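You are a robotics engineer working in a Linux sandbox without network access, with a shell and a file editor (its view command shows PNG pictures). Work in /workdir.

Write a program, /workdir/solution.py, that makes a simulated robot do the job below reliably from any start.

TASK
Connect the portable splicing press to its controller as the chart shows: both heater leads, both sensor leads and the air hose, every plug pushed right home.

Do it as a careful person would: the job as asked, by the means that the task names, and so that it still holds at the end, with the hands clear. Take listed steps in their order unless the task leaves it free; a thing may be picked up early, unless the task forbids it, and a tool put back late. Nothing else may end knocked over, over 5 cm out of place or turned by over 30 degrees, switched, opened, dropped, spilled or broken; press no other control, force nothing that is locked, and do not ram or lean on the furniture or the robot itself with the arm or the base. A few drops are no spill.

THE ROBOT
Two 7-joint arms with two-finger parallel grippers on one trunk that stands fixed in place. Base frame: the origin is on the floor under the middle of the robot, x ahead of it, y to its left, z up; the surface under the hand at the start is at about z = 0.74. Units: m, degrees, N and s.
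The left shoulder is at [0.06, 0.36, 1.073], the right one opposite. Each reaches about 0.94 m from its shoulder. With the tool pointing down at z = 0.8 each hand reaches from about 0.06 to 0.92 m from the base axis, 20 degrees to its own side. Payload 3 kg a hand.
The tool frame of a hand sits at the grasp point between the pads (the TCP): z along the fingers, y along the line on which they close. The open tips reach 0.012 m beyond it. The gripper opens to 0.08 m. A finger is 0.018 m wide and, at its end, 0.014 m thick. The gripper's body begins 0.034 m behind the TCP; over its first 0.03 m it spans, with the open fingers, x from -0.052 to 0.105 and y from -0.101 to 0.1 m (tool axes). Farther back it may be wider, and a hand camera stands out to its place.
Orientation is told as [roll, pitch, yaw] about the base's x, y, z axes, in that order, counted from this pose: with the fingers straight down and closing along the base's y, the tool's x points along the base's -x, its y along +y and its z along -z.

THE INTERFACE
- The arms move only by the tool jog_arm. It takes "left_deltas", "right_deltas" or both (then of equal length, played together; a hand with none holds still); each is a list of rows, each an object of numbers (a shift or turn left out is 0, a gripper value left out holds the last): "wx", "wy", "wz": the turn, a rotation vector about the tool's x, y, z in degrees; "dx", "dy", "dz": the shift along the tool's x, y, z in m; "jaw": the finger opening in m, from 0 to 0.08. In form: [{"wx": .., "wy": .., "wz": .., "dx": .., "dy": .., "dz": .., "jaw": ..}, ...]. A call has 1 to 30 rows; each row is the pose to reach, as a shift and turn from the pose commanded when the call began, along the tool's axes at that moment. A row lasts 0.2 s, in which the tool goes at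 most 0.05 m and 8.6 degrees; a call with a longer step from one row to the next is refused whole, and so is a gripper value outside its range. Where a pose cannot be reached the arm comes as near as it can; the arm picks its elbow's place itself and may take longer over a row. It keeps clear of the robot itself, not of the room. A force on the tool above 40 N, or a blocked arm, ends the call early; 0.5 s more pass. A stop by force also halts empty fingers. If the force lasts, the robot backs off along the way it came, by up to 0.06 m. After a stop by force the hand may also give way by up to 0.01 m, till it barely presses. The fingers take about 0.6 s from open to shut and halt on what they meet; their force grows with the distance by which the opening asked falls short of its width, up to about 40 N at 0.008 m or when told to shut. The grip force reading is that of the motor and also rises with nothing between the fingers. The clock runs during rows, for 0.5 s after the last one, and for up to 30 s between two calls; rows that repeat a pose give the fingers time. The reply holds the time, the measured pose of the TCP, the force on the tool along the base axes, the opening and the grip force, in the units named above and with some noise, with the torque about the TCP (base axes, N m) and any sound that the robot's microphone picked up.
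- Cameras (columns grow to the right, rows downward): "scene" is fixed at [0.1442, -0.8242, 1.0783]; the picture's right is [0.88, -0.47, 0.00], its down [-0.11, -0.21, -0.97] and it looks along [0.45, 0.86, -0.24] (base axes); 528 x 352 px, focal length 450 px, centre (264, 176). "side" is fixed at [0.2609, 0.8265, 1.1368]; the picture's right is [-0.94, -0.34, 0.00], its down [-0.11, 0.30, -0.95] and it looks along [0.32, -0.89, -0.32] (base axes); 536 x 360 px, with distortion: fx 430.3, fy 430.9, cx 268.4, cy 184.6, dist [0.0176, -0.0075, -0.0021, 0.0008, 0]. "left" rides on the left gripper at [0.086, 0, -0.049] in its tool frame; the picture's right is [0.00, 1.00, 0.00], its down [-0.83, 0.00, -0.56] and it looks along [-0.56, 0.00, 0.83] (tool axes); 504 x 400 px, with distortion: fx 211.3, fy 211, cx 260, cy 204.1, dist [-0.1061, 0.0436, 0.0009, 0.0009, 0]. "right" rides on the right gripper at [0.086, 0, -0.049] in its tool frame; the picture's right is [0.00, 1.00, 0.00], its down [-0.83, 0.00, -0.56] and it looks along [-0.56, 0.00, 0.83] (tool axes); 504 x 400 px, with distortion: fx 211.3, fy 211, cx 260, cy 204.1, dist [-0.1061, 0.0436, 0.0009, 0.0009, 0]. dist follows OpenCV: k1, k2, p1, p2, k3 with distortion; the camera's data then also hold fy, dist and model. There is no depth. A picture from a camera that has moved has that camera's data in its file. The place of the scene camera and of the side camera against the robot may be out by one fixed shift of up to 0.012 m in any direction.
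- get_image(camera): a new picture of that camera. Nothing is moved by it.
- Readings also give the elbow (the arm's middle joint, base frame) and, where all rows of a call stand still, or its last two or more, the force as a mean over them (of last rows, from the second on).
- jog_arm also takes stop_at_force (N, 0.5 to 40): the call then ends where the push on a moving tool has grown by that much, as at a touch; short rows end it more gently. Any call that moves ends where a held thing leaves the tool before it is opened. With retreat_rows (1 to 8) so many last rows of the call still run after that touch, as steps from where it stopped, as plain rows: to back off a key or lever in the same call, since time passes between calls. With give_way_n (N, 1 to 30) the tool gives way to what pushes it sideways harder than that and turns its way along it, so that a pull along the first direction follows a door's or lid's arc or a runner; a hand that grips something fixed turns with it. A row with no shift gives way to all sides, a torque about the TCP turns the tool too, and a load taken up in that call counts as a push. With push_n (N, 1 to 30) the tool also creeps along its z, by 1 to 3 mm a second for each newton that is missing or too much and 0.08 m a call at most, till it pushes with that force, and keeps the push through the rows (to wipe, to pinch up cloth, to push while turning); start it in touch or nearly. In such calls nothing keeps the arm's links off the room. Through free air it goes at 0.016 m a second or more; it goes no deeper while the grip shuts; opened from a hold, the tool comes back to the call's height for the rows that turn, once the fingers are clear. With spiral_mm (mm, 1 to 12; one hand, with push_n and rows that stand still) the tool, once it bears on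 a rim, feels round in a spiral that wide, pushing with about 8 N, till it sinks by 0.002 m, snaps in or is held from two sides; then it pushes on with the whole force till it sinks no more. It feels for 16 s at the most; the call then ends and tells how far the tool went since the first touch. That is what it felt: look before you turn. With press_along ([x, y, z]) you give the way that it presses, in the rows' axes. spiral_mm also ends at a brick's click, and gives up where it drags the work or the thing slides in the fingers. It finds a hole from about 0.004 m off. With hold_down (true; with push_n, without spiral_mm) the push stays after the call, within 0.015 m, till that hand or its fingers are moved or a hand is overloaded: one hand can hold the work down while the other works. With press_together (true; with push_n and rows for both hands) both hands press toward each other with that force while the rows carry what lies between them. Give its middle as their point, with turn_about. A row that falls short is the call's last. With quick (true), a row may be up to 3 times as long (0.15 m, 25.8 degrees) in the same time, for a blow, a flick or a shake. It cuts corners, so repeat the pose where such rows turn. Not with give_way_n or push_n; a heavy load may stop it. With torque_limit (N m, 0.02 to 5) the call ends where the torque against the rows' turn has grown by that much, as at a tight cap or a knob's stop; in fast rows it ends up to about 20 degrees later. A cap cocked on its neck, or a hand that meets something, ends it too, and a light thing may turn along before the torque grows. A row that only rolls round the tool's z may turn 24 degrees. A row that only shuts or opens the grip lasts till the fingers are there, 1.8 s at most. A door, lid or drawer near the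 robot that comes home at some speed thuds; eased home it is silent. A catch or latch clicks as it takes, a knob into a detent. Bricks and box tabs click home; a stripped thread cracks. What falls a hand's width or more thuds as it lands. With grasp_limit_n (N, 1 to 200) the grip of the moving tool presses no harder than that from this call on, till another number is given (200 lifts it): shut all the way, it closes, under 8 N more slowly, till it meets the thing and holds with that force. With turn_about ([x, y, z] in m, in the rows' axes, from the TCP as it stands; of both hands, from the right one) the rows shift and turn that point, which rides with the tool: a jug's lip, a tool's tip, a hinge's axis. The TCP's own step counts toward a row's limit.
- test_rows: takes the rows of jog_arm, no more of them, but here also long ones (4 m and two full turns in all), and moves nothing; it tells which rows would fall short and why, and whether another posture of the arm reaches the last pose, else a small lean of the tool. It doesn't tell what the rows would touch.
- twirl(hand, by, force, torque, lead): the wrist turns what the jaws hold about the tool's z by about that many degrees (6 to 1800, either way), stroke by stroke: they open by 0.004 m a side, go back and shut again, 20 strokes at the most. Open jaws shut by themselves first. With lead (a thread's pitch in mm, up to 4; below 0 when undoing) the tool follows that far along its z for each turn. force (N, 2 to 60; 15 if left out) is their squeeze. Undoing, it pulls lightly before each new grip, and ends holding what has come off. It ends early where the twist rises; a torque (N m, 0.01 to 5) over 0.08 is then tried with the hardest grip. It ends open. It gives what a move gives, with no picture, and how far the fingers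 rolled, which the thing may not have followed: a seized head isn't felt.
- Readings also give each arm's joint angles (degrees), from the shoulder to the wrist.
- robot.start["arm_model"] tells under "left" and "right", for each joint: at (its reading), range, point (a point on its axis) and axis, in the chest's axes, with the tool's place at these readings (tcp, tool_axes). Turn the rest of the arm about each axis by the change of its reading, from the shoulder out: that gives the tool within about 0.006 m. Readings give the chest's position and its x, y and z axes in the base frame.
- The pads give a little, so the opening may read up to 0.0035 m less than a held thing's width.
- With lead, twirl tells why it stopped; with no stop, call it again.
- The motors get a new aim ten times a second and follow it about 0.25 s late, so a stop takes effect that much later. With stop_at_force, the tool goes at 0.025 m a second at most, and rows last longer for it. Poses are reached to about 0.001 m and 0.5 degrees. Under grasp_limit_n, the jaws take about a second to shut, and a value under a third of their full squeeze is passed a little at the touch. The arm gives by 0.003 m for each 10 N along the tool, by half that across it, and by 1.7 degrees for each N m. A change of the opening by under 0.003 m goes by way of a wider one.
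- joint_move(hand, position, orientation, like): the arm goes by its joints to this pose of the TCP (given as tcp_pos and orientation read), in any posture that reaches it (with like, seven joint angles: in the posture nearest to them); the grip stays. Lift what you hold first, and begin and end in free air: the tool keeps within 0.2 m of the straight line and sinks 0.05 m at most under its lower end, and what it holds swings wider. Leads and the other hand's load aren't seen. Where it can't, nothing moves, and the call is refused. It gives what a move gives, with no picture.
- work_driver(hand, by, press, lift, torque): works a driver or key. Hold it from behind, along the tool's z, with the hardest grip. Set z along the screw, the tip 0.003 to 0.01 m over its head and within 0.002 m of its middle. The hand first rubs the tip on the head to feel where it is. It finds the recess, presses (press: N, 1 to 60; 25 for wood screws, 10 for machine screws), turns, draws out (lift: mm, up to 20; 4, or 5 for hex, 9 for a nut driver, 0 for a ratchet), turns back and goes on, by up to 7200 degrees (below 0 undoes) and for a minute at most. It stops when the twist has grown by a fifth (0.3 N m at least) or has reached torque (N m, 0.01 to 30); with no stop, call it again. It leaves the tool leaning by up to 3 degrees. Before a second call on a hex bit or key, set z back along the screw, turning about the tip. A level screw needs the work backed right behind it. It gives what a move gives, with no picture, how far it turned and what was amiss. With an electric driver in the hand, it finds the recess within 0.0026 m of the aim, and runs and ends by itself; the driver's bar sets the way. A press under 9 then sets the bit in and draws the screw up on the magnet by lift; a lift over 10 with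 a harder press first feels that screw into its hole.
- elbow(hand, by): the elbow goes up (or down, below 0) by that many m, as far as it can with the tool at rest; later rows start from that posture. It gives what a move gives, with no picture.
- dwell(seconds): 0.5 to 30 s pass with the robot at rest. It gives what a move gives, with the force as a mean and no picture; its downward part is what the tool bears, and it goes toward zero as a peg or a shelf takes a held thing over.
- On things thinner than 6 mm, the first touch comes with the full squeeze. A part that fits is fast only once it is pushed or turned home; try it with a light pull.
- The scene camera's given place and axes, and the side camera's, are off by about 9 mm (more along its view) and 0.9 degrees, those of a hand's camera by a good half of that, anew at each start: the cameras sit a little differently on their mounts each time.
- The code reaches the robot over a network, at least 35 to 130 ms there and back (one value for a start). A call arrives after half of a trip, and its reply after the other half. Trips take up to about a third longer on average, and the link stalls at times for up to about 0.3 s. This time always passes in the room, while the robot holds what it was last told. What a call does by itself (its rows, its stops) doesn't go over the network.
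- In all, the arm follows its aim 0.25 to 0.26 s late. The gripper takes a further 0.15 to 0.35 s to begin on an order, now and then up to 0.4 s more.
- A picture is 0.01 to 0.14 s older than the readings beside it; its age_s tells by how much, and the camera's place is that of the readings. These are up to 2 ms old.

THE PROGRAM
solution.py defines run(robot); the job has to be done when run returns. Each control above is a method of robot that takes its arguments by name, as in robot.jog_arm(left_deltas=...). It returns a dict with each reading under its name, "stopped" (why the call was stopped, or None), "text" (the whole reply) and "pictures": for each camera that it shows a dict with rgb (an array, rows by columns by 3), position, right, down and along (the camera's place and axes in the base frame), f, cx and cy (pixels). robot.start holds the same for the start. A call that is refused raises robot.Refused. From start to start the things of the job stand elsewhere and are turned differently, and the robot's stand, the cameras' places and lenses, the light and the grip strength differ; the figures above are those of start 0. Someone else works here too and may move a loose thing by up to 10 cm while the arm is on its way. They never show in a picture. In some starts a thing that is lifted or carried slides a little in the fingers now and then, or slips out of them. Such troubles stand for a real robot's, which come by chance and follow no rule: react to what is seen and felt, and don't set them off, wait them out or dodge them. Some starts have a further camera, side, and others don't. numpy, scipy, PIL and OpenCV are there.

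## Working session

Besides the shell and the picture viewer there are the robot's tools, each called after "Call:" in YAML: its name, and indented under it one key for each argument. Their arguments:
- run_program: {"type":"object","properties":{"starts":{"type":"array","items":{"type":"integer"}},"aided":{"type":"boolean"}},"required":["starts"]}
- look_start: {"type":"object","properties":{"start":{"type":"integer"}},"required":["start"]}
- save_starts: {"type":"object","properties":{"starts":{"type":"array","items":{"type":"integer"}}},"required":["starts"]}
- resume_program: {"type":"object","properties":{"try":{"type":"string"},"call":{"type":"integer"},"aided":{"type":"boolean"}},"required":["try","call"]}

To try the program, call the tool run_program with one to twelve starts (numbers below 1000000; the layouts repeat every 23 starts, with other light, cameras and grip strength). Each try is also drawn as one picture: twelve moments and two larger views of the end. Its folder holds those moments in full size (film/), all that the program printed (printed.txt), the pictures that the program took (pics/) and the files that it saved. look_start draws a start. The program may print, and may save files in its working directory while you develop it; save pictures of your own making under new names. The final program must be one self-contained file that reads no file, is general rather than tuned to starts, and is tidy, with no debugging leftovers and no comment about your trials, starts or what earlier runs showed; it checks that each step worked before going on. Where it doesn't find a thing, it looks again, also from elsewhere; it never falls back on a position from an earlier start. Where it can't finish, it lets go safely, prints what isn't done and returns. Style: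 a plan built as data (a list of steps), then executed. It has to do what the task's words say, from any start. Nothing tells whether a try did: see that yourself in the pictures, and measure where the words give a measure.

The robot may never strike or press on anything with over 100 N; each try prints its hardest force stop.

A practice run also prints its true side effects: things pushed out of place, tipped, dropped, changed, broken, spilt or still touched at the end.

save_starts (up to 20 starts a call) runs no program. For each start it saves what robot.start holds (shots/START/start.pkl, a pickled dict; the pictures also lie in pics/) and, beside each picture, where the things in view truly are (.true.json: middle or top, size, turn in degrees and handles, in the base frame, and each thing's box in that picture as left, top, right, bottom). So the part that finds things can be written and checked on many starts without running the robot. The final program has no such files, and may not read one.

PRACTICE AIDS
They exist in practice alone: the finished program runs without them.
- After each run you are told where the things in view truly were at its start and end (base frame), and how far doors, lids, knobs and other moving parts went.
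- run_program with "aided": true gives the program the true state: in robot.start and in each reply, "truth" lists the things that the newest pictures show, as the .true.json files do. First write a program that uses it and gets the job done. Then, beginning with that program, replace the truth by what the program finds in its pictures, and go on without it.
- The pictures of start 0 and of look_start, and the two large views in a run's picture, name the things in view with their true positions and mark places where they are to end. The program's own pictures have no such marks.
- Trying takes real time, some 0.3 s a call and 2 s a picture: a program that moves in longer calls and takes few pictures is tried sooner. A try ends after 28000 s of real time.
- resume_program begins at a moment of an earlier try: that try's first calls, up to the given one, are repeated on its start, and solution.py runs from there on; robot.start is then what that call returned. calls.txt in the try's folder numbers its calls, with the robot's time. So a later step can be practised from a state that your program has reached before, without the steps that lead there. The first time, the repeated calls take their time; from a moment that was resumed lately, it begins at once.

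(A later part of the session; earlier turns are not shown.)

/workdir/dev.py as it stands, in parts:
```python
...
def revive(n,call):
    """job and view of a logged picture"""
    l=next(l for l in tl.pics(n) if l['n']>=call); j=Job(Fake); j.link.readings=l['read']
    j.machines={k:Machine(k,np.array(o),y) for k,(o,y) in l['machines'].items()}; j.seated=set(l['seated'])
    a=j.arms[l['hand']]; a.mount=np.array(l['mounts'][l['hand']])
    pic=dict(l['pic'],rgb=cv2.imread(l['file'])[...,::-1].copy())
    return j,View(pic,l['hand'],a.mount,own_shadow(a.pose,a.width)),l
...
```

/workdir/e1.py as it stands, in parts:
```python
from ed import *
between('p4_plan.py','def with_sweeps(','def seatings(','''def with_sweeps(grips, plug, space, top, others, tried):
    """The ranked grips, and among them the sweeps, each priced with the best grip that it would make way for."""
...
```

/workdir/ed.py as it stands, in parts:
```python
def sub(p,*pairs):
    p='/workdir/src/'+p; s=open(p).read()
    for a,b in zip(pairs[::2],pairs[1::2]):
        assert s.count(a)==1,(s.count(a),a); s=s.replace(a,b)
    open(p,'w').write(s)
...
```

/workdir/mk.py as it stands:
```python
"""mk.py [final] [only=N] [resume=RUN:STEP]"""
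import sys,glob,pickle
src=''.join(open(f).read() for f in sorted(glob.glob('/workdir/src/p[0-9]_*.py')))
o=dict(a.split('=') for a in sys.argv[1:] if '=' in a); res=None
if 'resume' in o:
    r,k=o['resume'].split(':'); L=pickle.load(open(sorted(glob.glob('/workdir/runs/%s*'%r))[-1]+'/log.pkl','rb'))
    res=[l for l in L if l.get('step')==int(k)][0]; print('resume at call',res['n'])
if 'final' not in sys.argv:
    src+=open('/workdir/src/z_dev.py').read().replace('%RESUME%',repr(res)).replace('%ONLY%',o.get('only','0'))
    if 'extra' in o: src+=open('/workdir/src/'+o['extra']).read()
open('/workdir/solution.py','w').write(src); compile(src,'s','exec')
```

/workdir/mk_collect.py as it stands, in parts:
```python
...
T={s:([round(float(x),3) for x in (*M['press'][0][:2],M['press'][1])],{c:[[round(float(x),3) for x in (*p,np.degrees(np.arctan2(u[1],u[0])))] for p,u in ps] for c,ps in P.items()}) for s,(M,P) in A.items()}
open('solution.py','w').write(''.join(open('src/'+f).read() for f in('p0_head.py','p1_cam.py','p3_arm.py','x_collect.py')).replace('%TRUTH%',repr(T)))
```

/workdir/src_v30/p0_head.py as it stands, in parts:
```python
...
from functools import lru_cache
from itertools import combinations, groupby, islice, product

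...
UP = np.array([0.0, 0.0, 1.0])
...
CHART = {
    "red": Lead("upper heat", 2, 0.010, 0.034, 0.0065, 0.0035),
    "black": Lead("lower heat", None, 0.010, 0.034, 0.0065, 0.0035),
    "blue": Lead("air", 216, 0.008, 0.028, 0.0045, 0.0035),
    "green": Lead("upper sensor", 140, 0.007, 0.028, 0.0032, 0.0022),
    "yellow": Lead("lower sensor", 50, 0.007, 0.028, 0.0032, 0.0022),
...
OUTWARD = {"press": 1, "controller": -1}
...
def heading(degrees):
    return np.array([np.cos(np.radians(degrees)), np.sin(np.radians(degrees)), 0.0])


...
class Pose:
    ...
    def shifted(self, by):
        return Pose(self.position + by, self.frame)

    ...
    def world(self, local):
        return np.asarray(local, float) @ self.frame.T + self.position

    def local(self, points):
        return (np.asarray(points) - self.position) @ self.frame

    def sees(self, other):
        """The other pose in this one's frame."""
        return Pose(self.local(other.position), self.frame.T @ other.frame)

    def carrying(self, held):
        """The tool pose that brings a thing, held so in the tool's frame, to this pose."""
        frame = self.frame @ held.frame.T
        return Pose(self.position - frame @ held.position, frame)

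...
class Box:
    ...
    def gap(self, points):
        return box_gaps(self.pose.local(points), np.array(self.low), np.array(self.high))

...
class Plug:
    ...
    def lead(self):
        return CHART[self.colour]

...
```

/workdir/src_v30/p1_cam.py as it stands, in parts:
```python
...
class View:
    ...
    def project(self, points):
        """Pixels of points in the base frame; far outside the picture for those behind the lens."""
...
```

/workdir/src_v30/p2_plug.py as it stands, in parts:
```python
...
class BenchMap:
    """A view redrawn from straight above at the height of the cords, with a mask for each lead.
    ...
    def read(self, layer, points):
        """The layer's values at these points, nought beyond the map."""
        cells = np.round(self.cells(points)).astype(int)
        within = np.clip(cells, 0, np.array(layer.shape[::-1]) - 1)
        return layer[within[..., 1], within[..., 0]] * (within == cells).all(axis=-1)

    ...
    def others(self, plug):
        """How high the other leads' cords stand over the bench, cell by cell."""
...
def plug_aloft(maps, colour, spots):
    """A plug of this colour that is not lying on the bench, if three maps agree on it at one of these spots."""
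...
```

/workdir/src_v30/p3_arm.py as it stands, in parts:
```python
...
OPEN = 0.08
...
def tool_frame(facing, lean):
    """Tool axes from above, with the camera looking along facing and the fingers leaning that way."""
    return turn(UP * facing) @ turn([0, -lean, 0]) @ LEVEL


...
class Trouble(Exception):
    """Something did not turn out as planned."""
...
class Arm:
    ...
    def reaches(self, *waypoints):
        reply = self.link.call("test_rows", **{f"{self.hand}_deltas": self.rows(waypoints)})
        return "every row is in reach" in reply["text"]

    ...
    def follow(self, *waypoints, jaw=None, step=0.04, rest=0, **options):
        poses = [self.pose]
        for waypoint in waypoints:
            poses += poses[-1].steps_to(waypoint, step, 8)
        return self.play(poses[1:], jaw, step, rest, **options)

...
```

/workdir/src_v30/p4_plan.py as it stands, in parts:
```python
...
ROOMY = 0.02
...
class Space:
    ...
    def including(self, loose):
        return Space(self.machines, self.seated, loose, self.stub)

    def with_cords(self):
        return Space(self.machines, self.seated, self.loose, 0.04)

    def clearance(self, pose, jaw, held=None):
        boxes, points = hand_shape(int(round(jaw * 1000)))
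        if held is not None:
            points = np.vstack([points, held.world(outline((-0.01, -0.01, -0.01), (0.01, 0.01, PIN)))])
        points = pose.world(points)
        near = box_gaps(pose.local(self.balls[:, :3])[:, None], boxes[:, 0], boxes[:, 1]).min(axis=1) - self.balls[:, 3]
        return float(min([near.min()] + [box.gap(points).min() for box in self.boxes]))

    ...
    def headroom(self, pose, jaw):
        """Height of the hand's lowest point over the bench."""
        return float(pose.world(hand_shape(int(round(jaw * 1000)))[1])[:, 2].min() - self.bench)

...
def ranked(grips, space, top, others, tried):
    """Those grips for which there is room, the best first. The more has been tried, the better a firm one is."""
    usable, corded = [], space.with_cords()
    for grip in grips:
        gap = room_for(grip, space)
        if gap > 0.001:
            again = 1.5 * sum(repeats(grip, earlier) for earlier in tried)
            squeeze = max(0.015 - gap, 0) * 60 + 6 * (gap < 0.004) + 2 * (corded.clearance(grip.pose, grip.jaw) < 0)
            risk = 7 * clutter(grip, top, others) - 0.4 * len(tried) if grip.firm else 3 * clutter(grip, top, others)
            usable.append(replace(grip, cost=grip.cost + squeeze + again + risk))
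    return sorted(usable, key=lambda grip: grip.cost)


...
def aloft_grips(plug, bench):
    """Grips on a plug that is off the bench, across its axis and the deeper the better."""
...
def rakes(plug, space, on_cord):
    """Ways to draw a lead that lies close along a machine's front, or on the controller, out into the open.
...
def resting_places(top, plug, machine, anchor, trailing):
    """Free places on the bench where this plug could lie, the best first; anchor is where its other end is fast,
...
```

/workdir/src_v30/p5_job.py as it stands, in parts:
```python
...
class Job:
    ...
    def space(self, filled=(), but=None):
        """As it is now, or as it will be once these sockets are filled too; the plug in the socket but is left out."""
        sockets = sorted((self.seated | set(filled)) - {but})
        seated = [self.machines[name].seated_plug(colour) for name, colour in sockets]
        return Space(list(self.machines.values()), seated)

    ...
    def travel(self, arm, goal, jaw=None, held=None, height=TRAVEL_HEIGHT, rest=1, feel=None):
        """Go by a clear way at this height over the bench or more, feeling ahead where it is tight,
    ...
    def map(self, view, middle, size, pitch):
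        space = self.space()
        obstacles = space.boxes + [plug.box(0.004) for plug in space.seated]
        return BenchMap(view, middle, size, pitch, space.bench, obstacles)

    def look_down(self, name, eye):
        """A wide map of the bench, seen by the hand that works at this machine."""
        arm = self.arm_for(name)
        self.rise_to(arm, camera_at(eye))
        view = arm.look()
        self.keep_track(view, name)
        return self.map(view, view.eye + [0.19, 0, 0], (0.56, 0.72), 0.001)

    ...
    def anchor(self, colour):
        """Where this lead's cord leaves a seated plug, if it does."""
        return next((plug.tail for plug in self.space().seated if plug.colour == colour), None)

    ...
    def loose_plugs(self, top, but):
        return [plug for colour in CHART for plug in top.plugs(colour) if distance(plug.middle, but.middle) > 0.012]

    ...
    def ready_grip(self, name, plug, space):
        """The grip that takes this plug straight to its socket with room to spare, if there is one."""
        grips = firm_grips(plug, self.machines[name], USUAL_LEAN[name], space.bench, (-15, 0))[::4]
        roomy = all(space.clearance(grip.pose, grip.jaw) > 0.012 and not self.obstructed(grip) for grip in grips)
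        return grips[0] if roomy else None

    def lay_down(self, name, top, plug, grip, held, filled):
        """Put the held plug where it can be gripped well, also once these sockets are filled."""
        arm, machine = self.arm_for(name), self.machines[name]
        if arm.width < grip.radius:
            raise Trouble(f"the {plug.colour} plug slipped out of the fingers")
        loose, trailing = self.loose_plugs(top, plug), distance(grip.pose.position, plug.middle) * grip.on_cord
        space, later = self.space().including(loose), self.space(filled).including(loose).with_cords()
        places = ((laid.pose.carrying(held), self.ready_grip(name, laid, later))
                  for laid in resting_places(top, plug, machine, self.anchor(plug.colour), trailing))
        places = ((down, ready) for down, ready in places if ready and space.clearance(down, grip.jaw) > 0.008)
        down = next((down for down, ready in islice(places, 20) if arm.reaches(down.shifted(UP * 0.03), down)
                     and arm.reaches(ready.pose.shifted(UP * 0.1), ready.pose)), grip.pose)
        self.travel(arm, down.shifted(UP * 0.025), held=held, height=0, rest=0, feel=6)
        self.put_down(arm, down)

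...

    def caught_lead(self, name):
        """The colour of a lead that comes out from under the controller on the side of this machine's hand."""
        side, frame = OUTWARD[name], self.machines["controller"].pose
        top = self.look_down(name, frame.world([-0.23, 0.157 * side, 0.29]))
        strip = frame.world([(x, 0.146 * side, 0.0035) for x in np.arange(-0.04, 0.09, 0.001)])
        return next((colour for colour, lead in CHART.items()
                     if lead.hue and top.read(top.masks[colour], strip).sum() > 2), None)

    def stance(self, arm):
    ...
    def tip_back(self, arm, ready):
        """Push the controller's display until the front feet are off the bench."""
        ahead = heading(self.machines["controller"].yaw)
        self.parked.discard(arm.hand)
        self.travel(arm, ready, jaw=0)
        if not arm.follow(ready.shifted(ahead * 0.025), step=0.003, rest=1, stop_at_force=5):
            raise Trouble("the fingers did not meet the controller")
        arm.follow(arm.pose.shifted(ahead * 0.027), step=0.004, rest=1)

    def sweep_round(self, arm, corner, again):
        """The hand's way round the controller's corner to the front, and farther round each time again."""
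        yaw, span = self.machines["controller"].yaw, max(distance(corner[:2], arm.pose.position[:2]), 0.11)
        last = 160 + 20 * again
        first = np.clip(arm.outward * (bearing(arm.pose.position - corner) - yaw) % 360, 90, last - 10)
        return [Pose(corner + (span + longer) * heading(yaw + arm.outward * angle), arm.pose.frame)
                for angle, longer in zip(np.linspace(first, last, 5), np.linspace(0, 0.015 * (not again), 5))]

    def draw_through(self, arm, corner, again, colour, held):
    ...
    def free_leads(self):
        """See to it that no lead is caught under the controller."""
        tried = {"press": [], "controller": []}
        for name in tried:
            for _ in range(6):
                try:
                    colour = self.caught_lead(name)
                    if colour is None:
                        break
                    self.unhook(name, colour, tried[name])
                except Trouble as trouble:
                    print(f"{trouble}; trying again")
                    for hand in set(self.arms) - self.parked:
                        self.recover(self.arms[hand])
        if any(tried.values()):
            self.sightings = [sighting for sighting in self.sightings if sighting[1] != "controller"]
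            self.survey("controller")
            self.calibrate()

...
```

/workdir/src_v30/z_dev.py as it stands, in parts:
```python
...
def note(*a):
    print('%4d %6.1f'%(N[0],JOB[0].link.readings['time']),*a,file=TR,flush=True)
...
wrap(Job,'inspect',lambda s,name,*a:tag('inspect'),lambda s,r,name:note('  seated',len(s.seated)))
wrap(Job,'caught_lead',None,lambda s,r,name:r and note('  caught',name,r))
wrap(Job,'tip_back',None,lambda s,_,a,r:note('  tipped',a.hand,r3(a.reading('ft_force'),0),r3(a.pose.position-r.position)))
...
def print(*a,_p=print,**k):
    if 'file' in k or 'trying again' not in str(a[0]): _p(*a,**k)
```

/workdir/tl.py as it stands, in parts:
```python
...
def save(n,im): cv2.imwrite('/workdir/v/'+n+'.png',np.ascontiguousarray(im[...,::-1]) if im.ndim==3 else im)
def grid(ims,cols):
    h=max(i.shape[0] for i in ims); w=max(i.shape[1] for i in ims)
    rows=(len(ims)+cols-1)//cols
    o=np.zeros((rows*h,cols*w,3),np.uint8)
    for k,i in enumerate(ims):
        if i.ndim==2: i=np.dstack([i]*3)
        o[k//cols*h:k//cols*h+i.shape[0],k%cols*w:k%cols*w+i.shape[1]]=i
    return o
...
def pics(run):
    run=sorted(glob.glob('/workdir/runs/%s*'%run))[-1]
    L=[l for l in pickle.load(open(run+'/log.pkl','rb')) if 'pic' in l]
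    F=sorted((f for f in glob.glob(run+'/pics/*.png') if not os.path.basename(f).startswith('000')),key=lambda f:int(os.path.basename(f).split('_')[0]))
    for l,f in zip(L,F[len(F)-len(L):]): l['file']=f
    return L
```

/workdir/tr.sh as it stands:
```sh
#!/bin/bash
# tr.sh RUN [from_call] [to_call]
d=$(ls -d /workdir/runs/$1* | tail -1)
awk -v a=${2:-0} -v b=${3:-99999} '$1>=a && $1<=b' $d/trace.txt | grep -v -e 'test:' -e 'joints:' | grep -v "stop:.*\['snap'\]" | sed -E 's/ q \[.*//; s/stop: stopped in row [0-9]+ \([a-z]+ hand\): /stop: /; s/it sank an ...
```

```bash
cd /workdir; ls runs/031_start141 | head -20; sed -n 62,74p runs/031_start141/calls.txt | cut -c1-400; ./tr.sh 031_start164 20 160 | cut -c1-170 | head -50; grep -h "tipped" runs/0{26,27,28,31}_*/trace.txt | cut -c1-120
```

```text
calls.txt
film
film.png
log.pkl
pics
printed.txt
solution.py
trace.txt
62 98.0 s jog_arm
63 99.7 s jog_arm
64 101.2 s jog_arm
65 105.2 s jog_arm
66 106.6 s jog_arm
67 108.5 s jog_arm
68 109.7 s jog_arm
69 120.2 s jog_arm
70 122.0 s jog_arm
71 123.9 s jog_arm
72 125.6 s jog_arm
73 127.1 s jog_arm
74 129.3 s jog_arm
22 STEP 2 calibrate
22 STEP 3 free_leads
25 caught press blue
36 grip blue [0.69,0.179] 103 RAKE r8.0 t4 face -2 skew 75 lean 30 jaw 0 cost 5.3 [(90,0)]
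42 stop: touch [] [0.6989,0.1748,0.7694] [-0.2,0.9,0.2]
44 raked [0.659,0.176,0.808]
46 caught press blue
58 grip blue [0.65,0.167] 120 r8.0 t2 face -45 skew 15 lean 30 jaw 35 cost 2.6 [(90,0)]
66 picked firm=False w 14.3 [12.4,1.0,3.0]
70 stop: touch [] [0.7594,-0.1449,0.8648] [-0.6,-0.9,-0.4]
71 tipped right [-15.0,-1.0,4.0] [0.036,0.003,0.002]
74 pinned False [0.447,0.043,0.78]
86 caught controller blue
102 grip blue [0.816,-0.372] -79 r8.0 t2 face 86 skew -15 lean 0 jaw 35 cost 2.1 [(90,0)]
110 picked firm=False w 14.7 [14.5,-0.7,6.2]
114 stop: touch [] [0.7561,-0.1054,0.8626] [-0.8,0.1,-0.4]
115 tipped left [-15.0,-1.0,5.0] [0.035,-0.002,0.002]
118 pinned False [0.517,-0.372,0.78]
119 stop: touch [] [0.5157,-0.3726,0.7541] [0.7,-0.6,0.1]
135 STEP 4 connect press yellow
146 grip yellow [0.65,0.113] 29 firm r7.0 t2 face 19 skew -10 lean 30 jaw 32 cost 0.1 [(89,0)]
154 picked firm=True w 12.4 [-16.4,0.5,21.6]
155 lifted up/lat/fwd [-1.0,1.0,3.0] tilt 90
157 lined spare 31
  52   78.0   tipped left [-15.0, 1.0, 3.0] [0.036, -0.006, 0.002]
  70  105.4   tipped right [-16.0, -2.0, 5.0] [0.035, 0.006, 0.001]
 108  184.8   tipped left [-15.0, 2.0, 2.0] [0.037, 0.001, 0.001]
  92  148.5   tipped right [-15.0, -2.0, 4.0] [0.034, 0.002, 0.003]
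 136  237.2   tipped left [-16.0, -2.0, 5.0] [0.033, -0.002, 0.002]
  52   76.1   tipped left [-16.0, 0.0, 3.0] [0.034, -0.007, 0.001]
  54   78.2   tipped right [-15.0, 3.0, 4.0] [0.034, -0.002, 0.001]
  68  109.7   tipped right [-1.0, -0.0, -1.0] [0.013, 0.002, -0.003]
 111  197.3   tipped left [-16.0, -1.0, 6.0] [0.035, -0.001, 0.003]
 120  213.4   tipped left [-16.0, -1.0, 2.0] [0.034, -0.003, 0.001]
 129  229.6   tipped left [-17.0, -2.0, 4.0] [0.033, -0.0, -0.0]
  71  111.5   tipped right [-15.0, -1.0, 4.0] [0.036, 0.003, 0.002]
 115  202.7   tipped left [-15.0, -1.0, 5.0] [0.035, -0.002, 0.002]
```

```bash
cd /workdir; cat > chk.py <<'EOF'
from dev import *
import sys
ims=[]
for run in sys.argv[1:]:
    for l in tl.pics(run):
        if l['tag']!='over' or l['seated'] or 'controller' not in l['machines']: continue
        j,v,l=revive(run,l['n']); fr=j.machines['controller'].pose
        e=fr.local(v.eye)
        if abs(e[0]+0.23)>0.012 or abs(abs(e[1])-0.157)>0.012: continue
        side=np.sign(e[1])
        X,Y=np.meshgrid(np.arange(0.12,-0.16,-0.001),np.arange(0.26,-0.26,-0.001),indexing='ij')
        P=fr.world(np.stack([X,Y,0*X+0.0035],-1).reshape(-1,3)); uv=v.project(P).reshape(X.shape+(2,)).astype(np.float32)
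        im=cv2.remap(cv2.imread(l['file']),uv[...,0],uv[...,1],cv2.INTER_LINEAR)[...,::-1].copy()
        f=lambda x,y:(int((0.26-y)*1e3),int((0.12-x)*1e3))
        cv2.rectangle(im,f(0.092,0.14),f(-0.048,-0.14),(255,0,255))
        cv2.putText(im,'%s %d'%(run,l['n']),(5,270),0,0.5,(255,0,255),1); ims.append(im)
tl.save('a',tl.grid(ims,3)); print(len(ims))
EOF
python chk.py 031_start141 031_start164
```

```text
12
```

View /workdir/v/a.png

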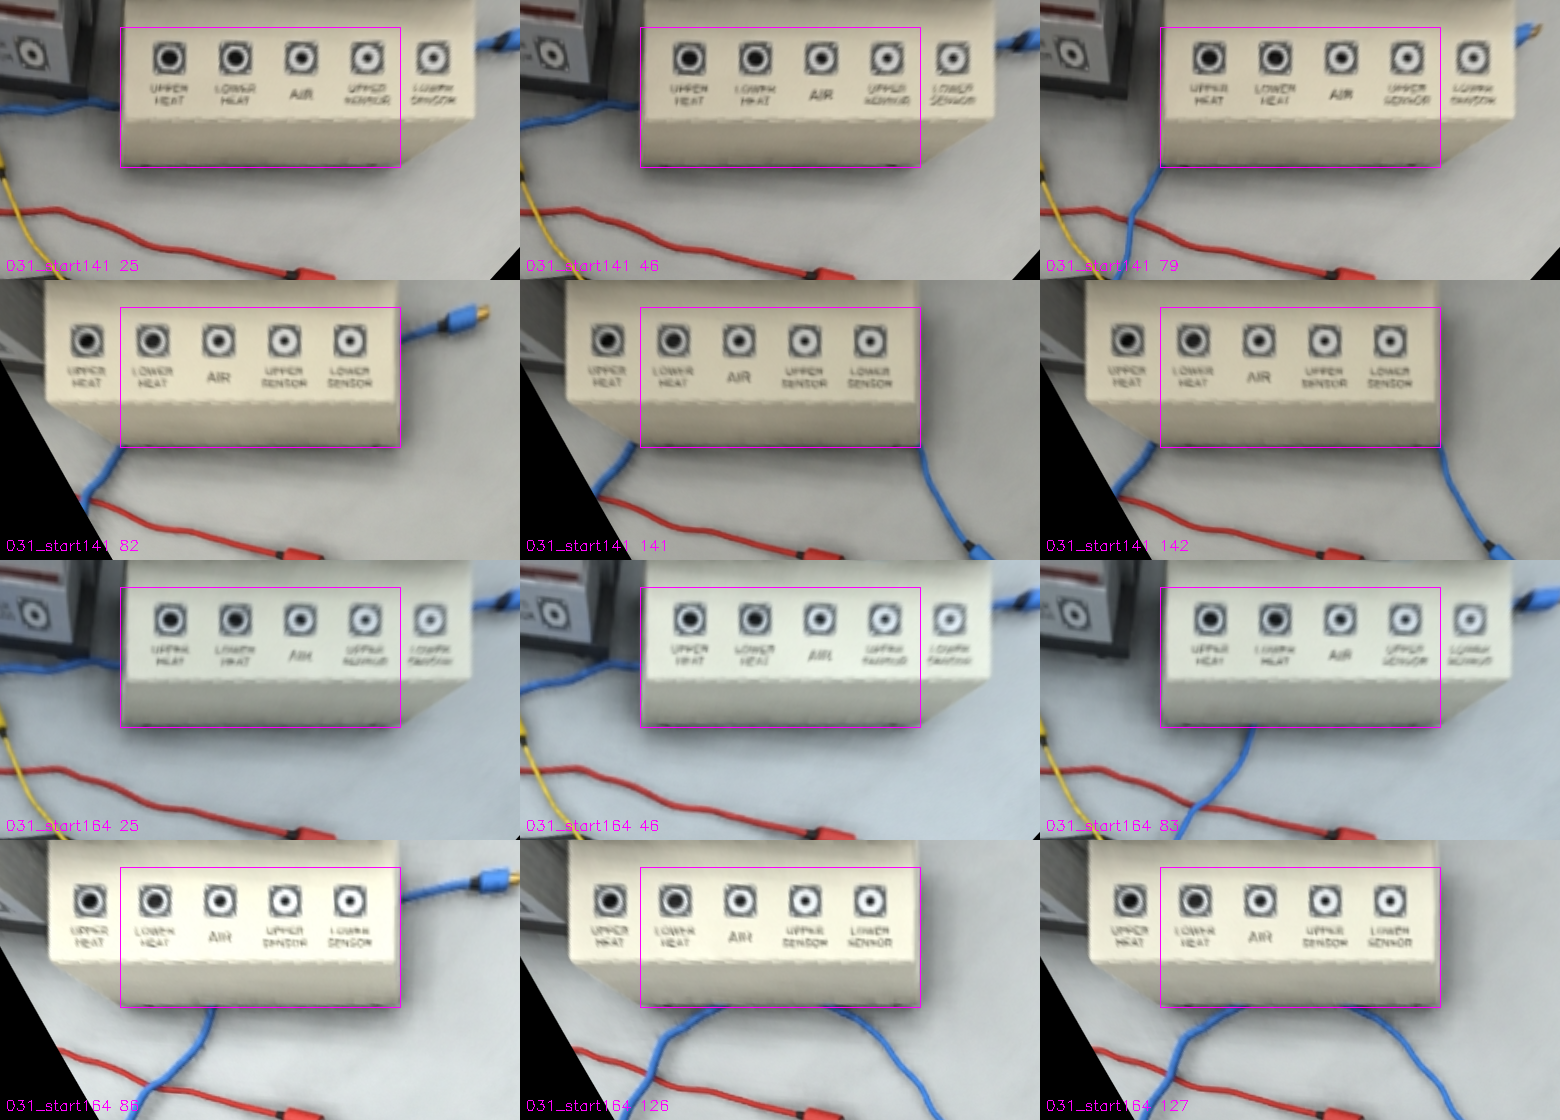

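```bash
cd /workdir; cat ed.py; cat > e31.py <<'EOF'
from ed import *
sub('p5_job.py',
'''    def caught_lead(self, name):
        """The colour of a lead that comes out from under the controller on the side of this machine's hand."""
        side, frame = OUTWARD[name], self.machines["controller"].pose
        top = self.look_down(name, frame.world([-0.23, 0.157 * side, 0.29]))
        strip = frame.world([(x, 0.146 * side, 0.0035) for x in np.arange(-0.04, 0.09, 0.001)])
        return next((colour for colour, lead in CHART.items()
                     if lead.hue and top.read(top.masks[colour], strip).sum() > 2), None)
''',
'''    def caught_lead(self, name, pulled):
        """The colour of a lead that comes out from under the controller on the side of this machine's hand.
        One of those pulled forwards may be bent round the foot, and then comes out at the corner."""
        side, frame = OUTWARD[name], self.machines["controller"].pose
        top = self.look_down(name, frame.world([-0.23, 0.157 * side, 0.29]))
        flank = frame.world([(x, 0.146 * side, 0.0035) for x in np.arange(-0.04, 0.09, 0.001)])
        corner = frame.world([(-0.048, 0.134 * side, 0.0035) + 0.014 * heading(angle * side)
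                              for angle in range(60, 180, 4)])
        return next((colour for colour, lead in CHART.items() for strip in [flank] + [corner] * (colour in pulled)
                     if lead.hue and top.read(top.masks[colour], strip).sum() > 2), None)
''',
'''        self.travel(arm, ready, jaw=0)
        if not arm.follow(ready.shifted(ahead * 0.025), step=0.003, rest=1, stop_at_force=5):
            raise Trouble("the fingers did not meet the controller")
        arm.follow(arm.pose.shifted(ahead * 0.027), step=0.004, rest=1)
''',
'''        self.travel(arm, ready, jaw=0)
        for step in (0.004, 0.002, 0.002):
            if not arm.follow(ready.shifted(ahead * 0.025), step=0.003, rest=1, stop_at_force=5):
                raise Trouble("the fingers did not meet the controller")
            if not arm.follow(arm.pose.shifted(ahead * 0.027), step=step, rest=1):
                return
            arm.follow(ready, step=0.003, rest=1)
        raise Trouble("the controller did not tip back")
''',
'''        """The hand's way round the controller's corner to the front, and farther round each time again."""
''',
'''        """The hand's way round the controller's corner to the front, and farther round each time again.
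        The less there is left of that way, the more it draws the lead outwards."""
''',
'''        return [Pose(corner + (span + longer) * heading(yaw + arm.outward * angle), arm.pose.frame)
                for angle, longer in zip(np.linspace(first, last, 5), np.linspace(0, 0.015 * (not again), 5))]
''',
'''        outwards = 0 if again else 0.015 + 0.002 * max(first - 125, 0)
        return [Pose(corner + (span + longer) * heading(yaw + arm.outward * angle), arm.pose.frame)
                for angle, longer in zip(np.linspace(first, last, 5), np.linspace(0, outwards, 5))]
''',
'''        tried = {"press": [], "controller": []}
        for name in tried:
            for _ in range(6):
                try:
                    colour = self.caught_lead(name)
                    if colour is None:
                        break
''',
'''        tried = {"press": [], "controller": []}
        for name in tried:
            pulled = set()
            for _ in range(6):
                try:
                    colour = self.caught_lead(name, pulled)
                    if colour is None:
                        break
                    pulled.add(colour)
''',
'''        places = ((laid.pose.carrying(held), self.ready_grip(name, laid, later))
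                  for laid in resting_places(top, plug, machine, self.anchor(plug.colour), trailing))
        places = ((down, ready) for down, ready in places if ready and space.clearance(down, grip.jaw) > 0.008)
        down = next((down for down, ready in islice(places, 20) if arm.reaches(down.shifted(UP * 0.03), down)
                     and arm.reaches(ready.pose.shifted(UP * 0.1), ready.pose)), grip.pose)
''',
'''        free = resting_places(top, plug, machine, self.anchor(plug.colour), trailing)
        turned = ((laid.pose.carrying(held), self.ready_grip(name, laid, later)) for laid in free)
        turned = ((down, ready) for down, ready in turned if ready and space.clearance(down, grip.jaw) > 0.008)
        turned = (down for down, ready in islice(turned, 20) if arm.reaches(down.shifted(UP * 0.03), down)
                  and arm.reaches(ready.pose.shifted(UP * 0.1), ready.pose))
        unturned = (carried_over(laid, grip, held, space) for laid in free[::4])
        unturned = (down for down in unturned if space.with_cords().clearance(down, OPEN) > ROOMY)
        unturned = (down for down in islice(unturned, 10) if arm.reaches(down.shifted(UP * 0.03), down))
        down = next(chain(turned, unturned), grip.pose)
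''')
sub('p0_head.py','from itertools import combinations,','from itertools import chain, combinations,')
sub('p4_plan.py','''        if gap > 0.001:
            again''','''        if gap > 0.001 and space.headroom(grip.pose, grip.jaw) > -0.001:
            again''')
open('src/p4_plan.py','a').write('''

def carried_over(laid, grip, held, space):
    """The tool pose that sets the held plug down at this place, about level, with the hand facing as it does."""
    frames = [tool_frame(grip.facing, lean) for lean in (0, 15, 30, -15, -30)]
    frame = min(frames, key=lambda frame: abs(UP @ frame @ held.frame[:, 2]))
    ends = held.world([(0, 0, 0), (0, 0, -laid.lead.barrel)]) @ frame.T
    pose = Pose(laid.middle - ends.mean(axis=0), frame)
    return pose.shifted(UP * max(abs(ends[0, 2] - ends[1, 2]) / 2, 0.001 - space.headroom(pose, grip.jaw)))
''')
sub('z_dev.py',"lambda s,r,name:r and note('  caught',name,r))","lambda s,r,name,*a:r and note('  caught',name,r))")
EOF
python e31.py && python mk.py && awk 'length>120' src/p*.py | head
cat > chk2.py <<'EOF'
from dev import *
import sys
for run in sys.argv[1:]:
    out=[]
    for l in tl.pics(run):
        if l['tag']!='over' or l['seated'] or 'controller' not in l['machines']: continue
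        j,v,l=revive(run,l['n']); fr=j.machines['controller'].pose
        e=fr.local(v.eye)
        if abs(e[0]+0.23)>0.012 or abs(abs(e[1])-0.157)>0.012: continue
        name='press' if e[1]>0 else 'controller'
        j.look_down=lambda n,eye: j.map(v, v.eye + [0.19, 0, 0], (0.56, 0.72), 0.001)
        out.append((l['n'],name[0],j.caught_lead(name,set()),j.caught_lead(name,{'blue'})))
    print(run,out)
EOF
python chk2.py 031_start141 031_start164 031_start118 031_start130 031_start131
```

```text
def sub(p,*pairs):
    p='/workdir/src/'+p; s=open(p).read()
    for a,b in zip(pairs[::2],pairs[1::2]):
        assert s.count(a)==1,(s.count(a),a); s=s.replace(a,b)
    open(p,'w').write(s)
def between(p,a,b,new):
    p='/workdir/src/'+p; s=open(p).read(); i=s.index(a); j=s.index(b,i) if b else len(s); open(p,'w').write(s[:i]+new+s[j:])
031_start141 [(25, 'p', 'blue', 'blue'), (46, 'p', 'blue', 'blue'), (79, 'p', None, 'blue'), (82, 'c', 'blue', 'blue'), (141, 'c', None, 'blue'), (142, 'c', None, 'blue')]
031_start164 [(25, 'p', 'blue', 'blue'), (46, 'p', 'blue', 'blue'), (83, 'p', None, None), (86, 'c', 'blue', 'blue'), (126, 'c', None, None), (127, 'c', None, None)]
031_start118 [(25, 'p', 'blue', 'blue'), (47, 'p', 'blue', 'blue'), (69, 'p', 'blue', 'blue'), (104, 'p', None, None), (107, 'c', 'blue', 'blue'), (148, 'c', None, None), (149, 'c', None, None)]
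031_start130 [(25, 'p', None, None), (28, 'c', 'blue', 'blue'), (63, 'c', None, None), (64, 'c', None, None)]
031_start131 [(25, 'p', None, None), (28, 'c', 'blue', 'blue'), (68, 'c', None, None), (69, 'c', None, None)]
```

```bash
cd /workdir; ./tr.sh 031_start117 | cut -c1-170 | sed -n 1,32p; cat > chk3.py <<'EOF'
from dev import *
run='031_start117'
L=tl.pics(run)
al=[l for l in L if l['tag']=='aloft'][:3]
ov=[l for l in L if l['tag']=='over' and l['n']<al[0]['n']]
print([l['n'] for l in al],[l['n'] for l in ov][-7:])
views=[revive(run,l['n'])[1] for l in ov[-6:]+al]
j,v,l=revive(run,ov[-6]['n']); name='press'; machine=j.machines[name]; space=j.space(); colour='yellow'
top=j.map(v, v.eye + [0.19, 0, 0], (0.56, 0.72), 0.001)
spots = machine.pose.world(np.mgrid[-0.26:0.05:0.005, -0.3:0.3:0.005, 0.008:0.18:0.005].reshape(3, -1).T)
for box in space.boxes: spots = spots[box.gap(spots) > 0.003]
maps = [BenchMap(view, machine.origin, (0.7, 0.9), 0.001, space.bench, []) for view in views]
plug=plug_aloft(maps, colour, spots); print(plug)
loose=j.loose_plugs(top,plug); space=space.including(loose)
gs=ranked(aloft_grips(plug, top.bench) + rakes(plug, space, []), space, top, top.others(plug), [])
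for g in gs[:6]: print(g.facing, np.degrees(np.arcsin(g.pose.frame[:,2]@heading(g.facing))).round(), round(g.cost,1), round(space.headroom(g.pose,g.jaw),4), g.stroke)
g=gs[0]; held=g.pose.sees(g.aligned.pose)
free=resting_places(top, plug, machine, None, 0); print(len(free))
un=[carried_over(laid,g,held,space) for laid in free[::4]]
un=[d for d in un if space.with_cords().clearance(d,OPEN)>ROOMY]
for d in un[:6]: print(d.position, np.degrees(np.arcsin(d.frame[:,2]@heading(g.facing))).round(), d.world(held.position), d.frame@held.frame[:,2], round(space.headroom(d,g.jaw),4))
EOF
python chk3.py
```

```text
0 STEP 0 survey controller
10 STEP 1 survey press
22 STEP 2 calibrate
22 STEP 3 free_leads
28 STEP 4 connect press yellow
47 ALOFT yellow [0.632,0.145] 153 PITCH 41 z15
48 grip yellow [0.632,0.145] 153 PITCH 41 z15 r7.0 t22 face 0 skew 27 lean 40 jaw 40 cost 3.0 [(99,16)]
54 picked firm=False w 12.6 [9.7,6.6,-0.4]
95 stop: touch [] [0.6256,0.1382,0.7962] [0.3,-2.0,0.6]
95 TROUBLE travel the hand met something on its way
117 ALOFT yellow [0.638,0.14] -12 PITCH 10 z16
118 grip yellow [0.638,0.14] -12 PITCH 10 z16 r7.0 t23 face 0 skew 12 lean 40 jaw 35 cost 1.8 [(100,16)]
126 picked firm=False w 12.1 [-11.6,2.0,21.3]
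148 stop: touch [] [0.6292,0.1386,0.7945] [-0.6,-0.8,0.4]
150 laid [0.628,0.136] face -0
171 ALOFT yellow [0.637,0.14] -0 PITCH 19 z16
172 grip yellow [0.637,0.14] -0 PITCH 19 z16 r7.0 t23 face 0 skew 0 lean 40 jaw 29 cost 2.8 [(100,15)]
180 picked firm=False w 12.6 [-10.7,2.4,17.6]
204 laid [0.634,0.145] face 0
225 ALOFT yellow [0.633,0.14] 18 PITCH 83 z22
226 grip yellow [0.633,0.14] 18 PITCH 83 z22 r7.0 t29 face 0 skew -18 lean 40 jaw 30 cost 1.3 [(100,16)]
234 picked firm=False w 12.3 [10.5,1.9,-4.5]
276 stop: touch [] [0.6298,0.138,0.7904] [-1.3,-1.1,-0.3]
278 laid [0.63,0.139] face -0
299 ALOFT yellow [0.636,0.14] -4 PITCH 43 z17
300 grip yellow [0.636,0.14] -4 PITCH 43 z17 r7.0 t24 face 0 skew 4 lean 40 jaw 30 cost 1.3 [(100,15)]
307 picked firm=False w 12.1 [-10.9,2.1,16.7]
329 stop: touch [] [0.6312,0.1377,0.7822] [0.3,-1.4,-0.5]
331 laid [0.629,0.138] face -0
352 ALOFT yellow [0.637,0.14] -5 PITCH 16 z18
353 grip yellow [0.637,0.14] -5 PITCH 16 z18 r7.0 t25 face 0 skew 5 lean 40 jaw 32 cost 1.4 [(100,16)]
361 picked firm=False w 12.4 [-12.1,2.5,16.5]
[43, 45, 47] [28, 31, 33, 35, 37, 39, 41]
Plug(colour='yellow', middle=array([0.6317, 0.1451, 0.7621]), axis=array([-0.6755,  0.3421,  0.6532]), seen=True)
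0 40.0 3.1 -0.0005 None
-15 40.0 3.6 -0.0005 None
796
[0.6054 0.2147 0.7587] 30.0 [0.5969 0.2147 0.752 ] [-0.9848  0.      0.1736] 0.0036
[0.6045 0.2547 0.7587] 30.0 [0.5959 0.2547 0.752 ] [-0.9848  0.      0.1736] 0.0036
[0.5949 0.2344 0.7587] 30.0 [0.5864 0.2344 0.752 ] [-0.9848  0.      0.1736] 0.0036
[0.5949 0.2344 0.7587] 30.0 [0.5864 0.2344 0.752 ] [-0.9848  0.      0.1736] 0.0036
[0.5954 0.2144 0.7587] 30.0 [0.5869 0.2144 0.752 ] [-0.9848  0.      0.1736] 0.0036
[0.594  0.2744 0.7587] 30.0 [0.5855 0.2744 0.752 ] [-0.9848  0.      0.1736] 0.0036
```

```bash
cd /workdir; rm -rf src_v31; cp -r src src_v31; python mk.py final; cp solution.py solution_v31_final.py; python -m pyflakes solution.py 2>/dev/null | head; wc -l solution.py
```

```text
1858 solution.py
```

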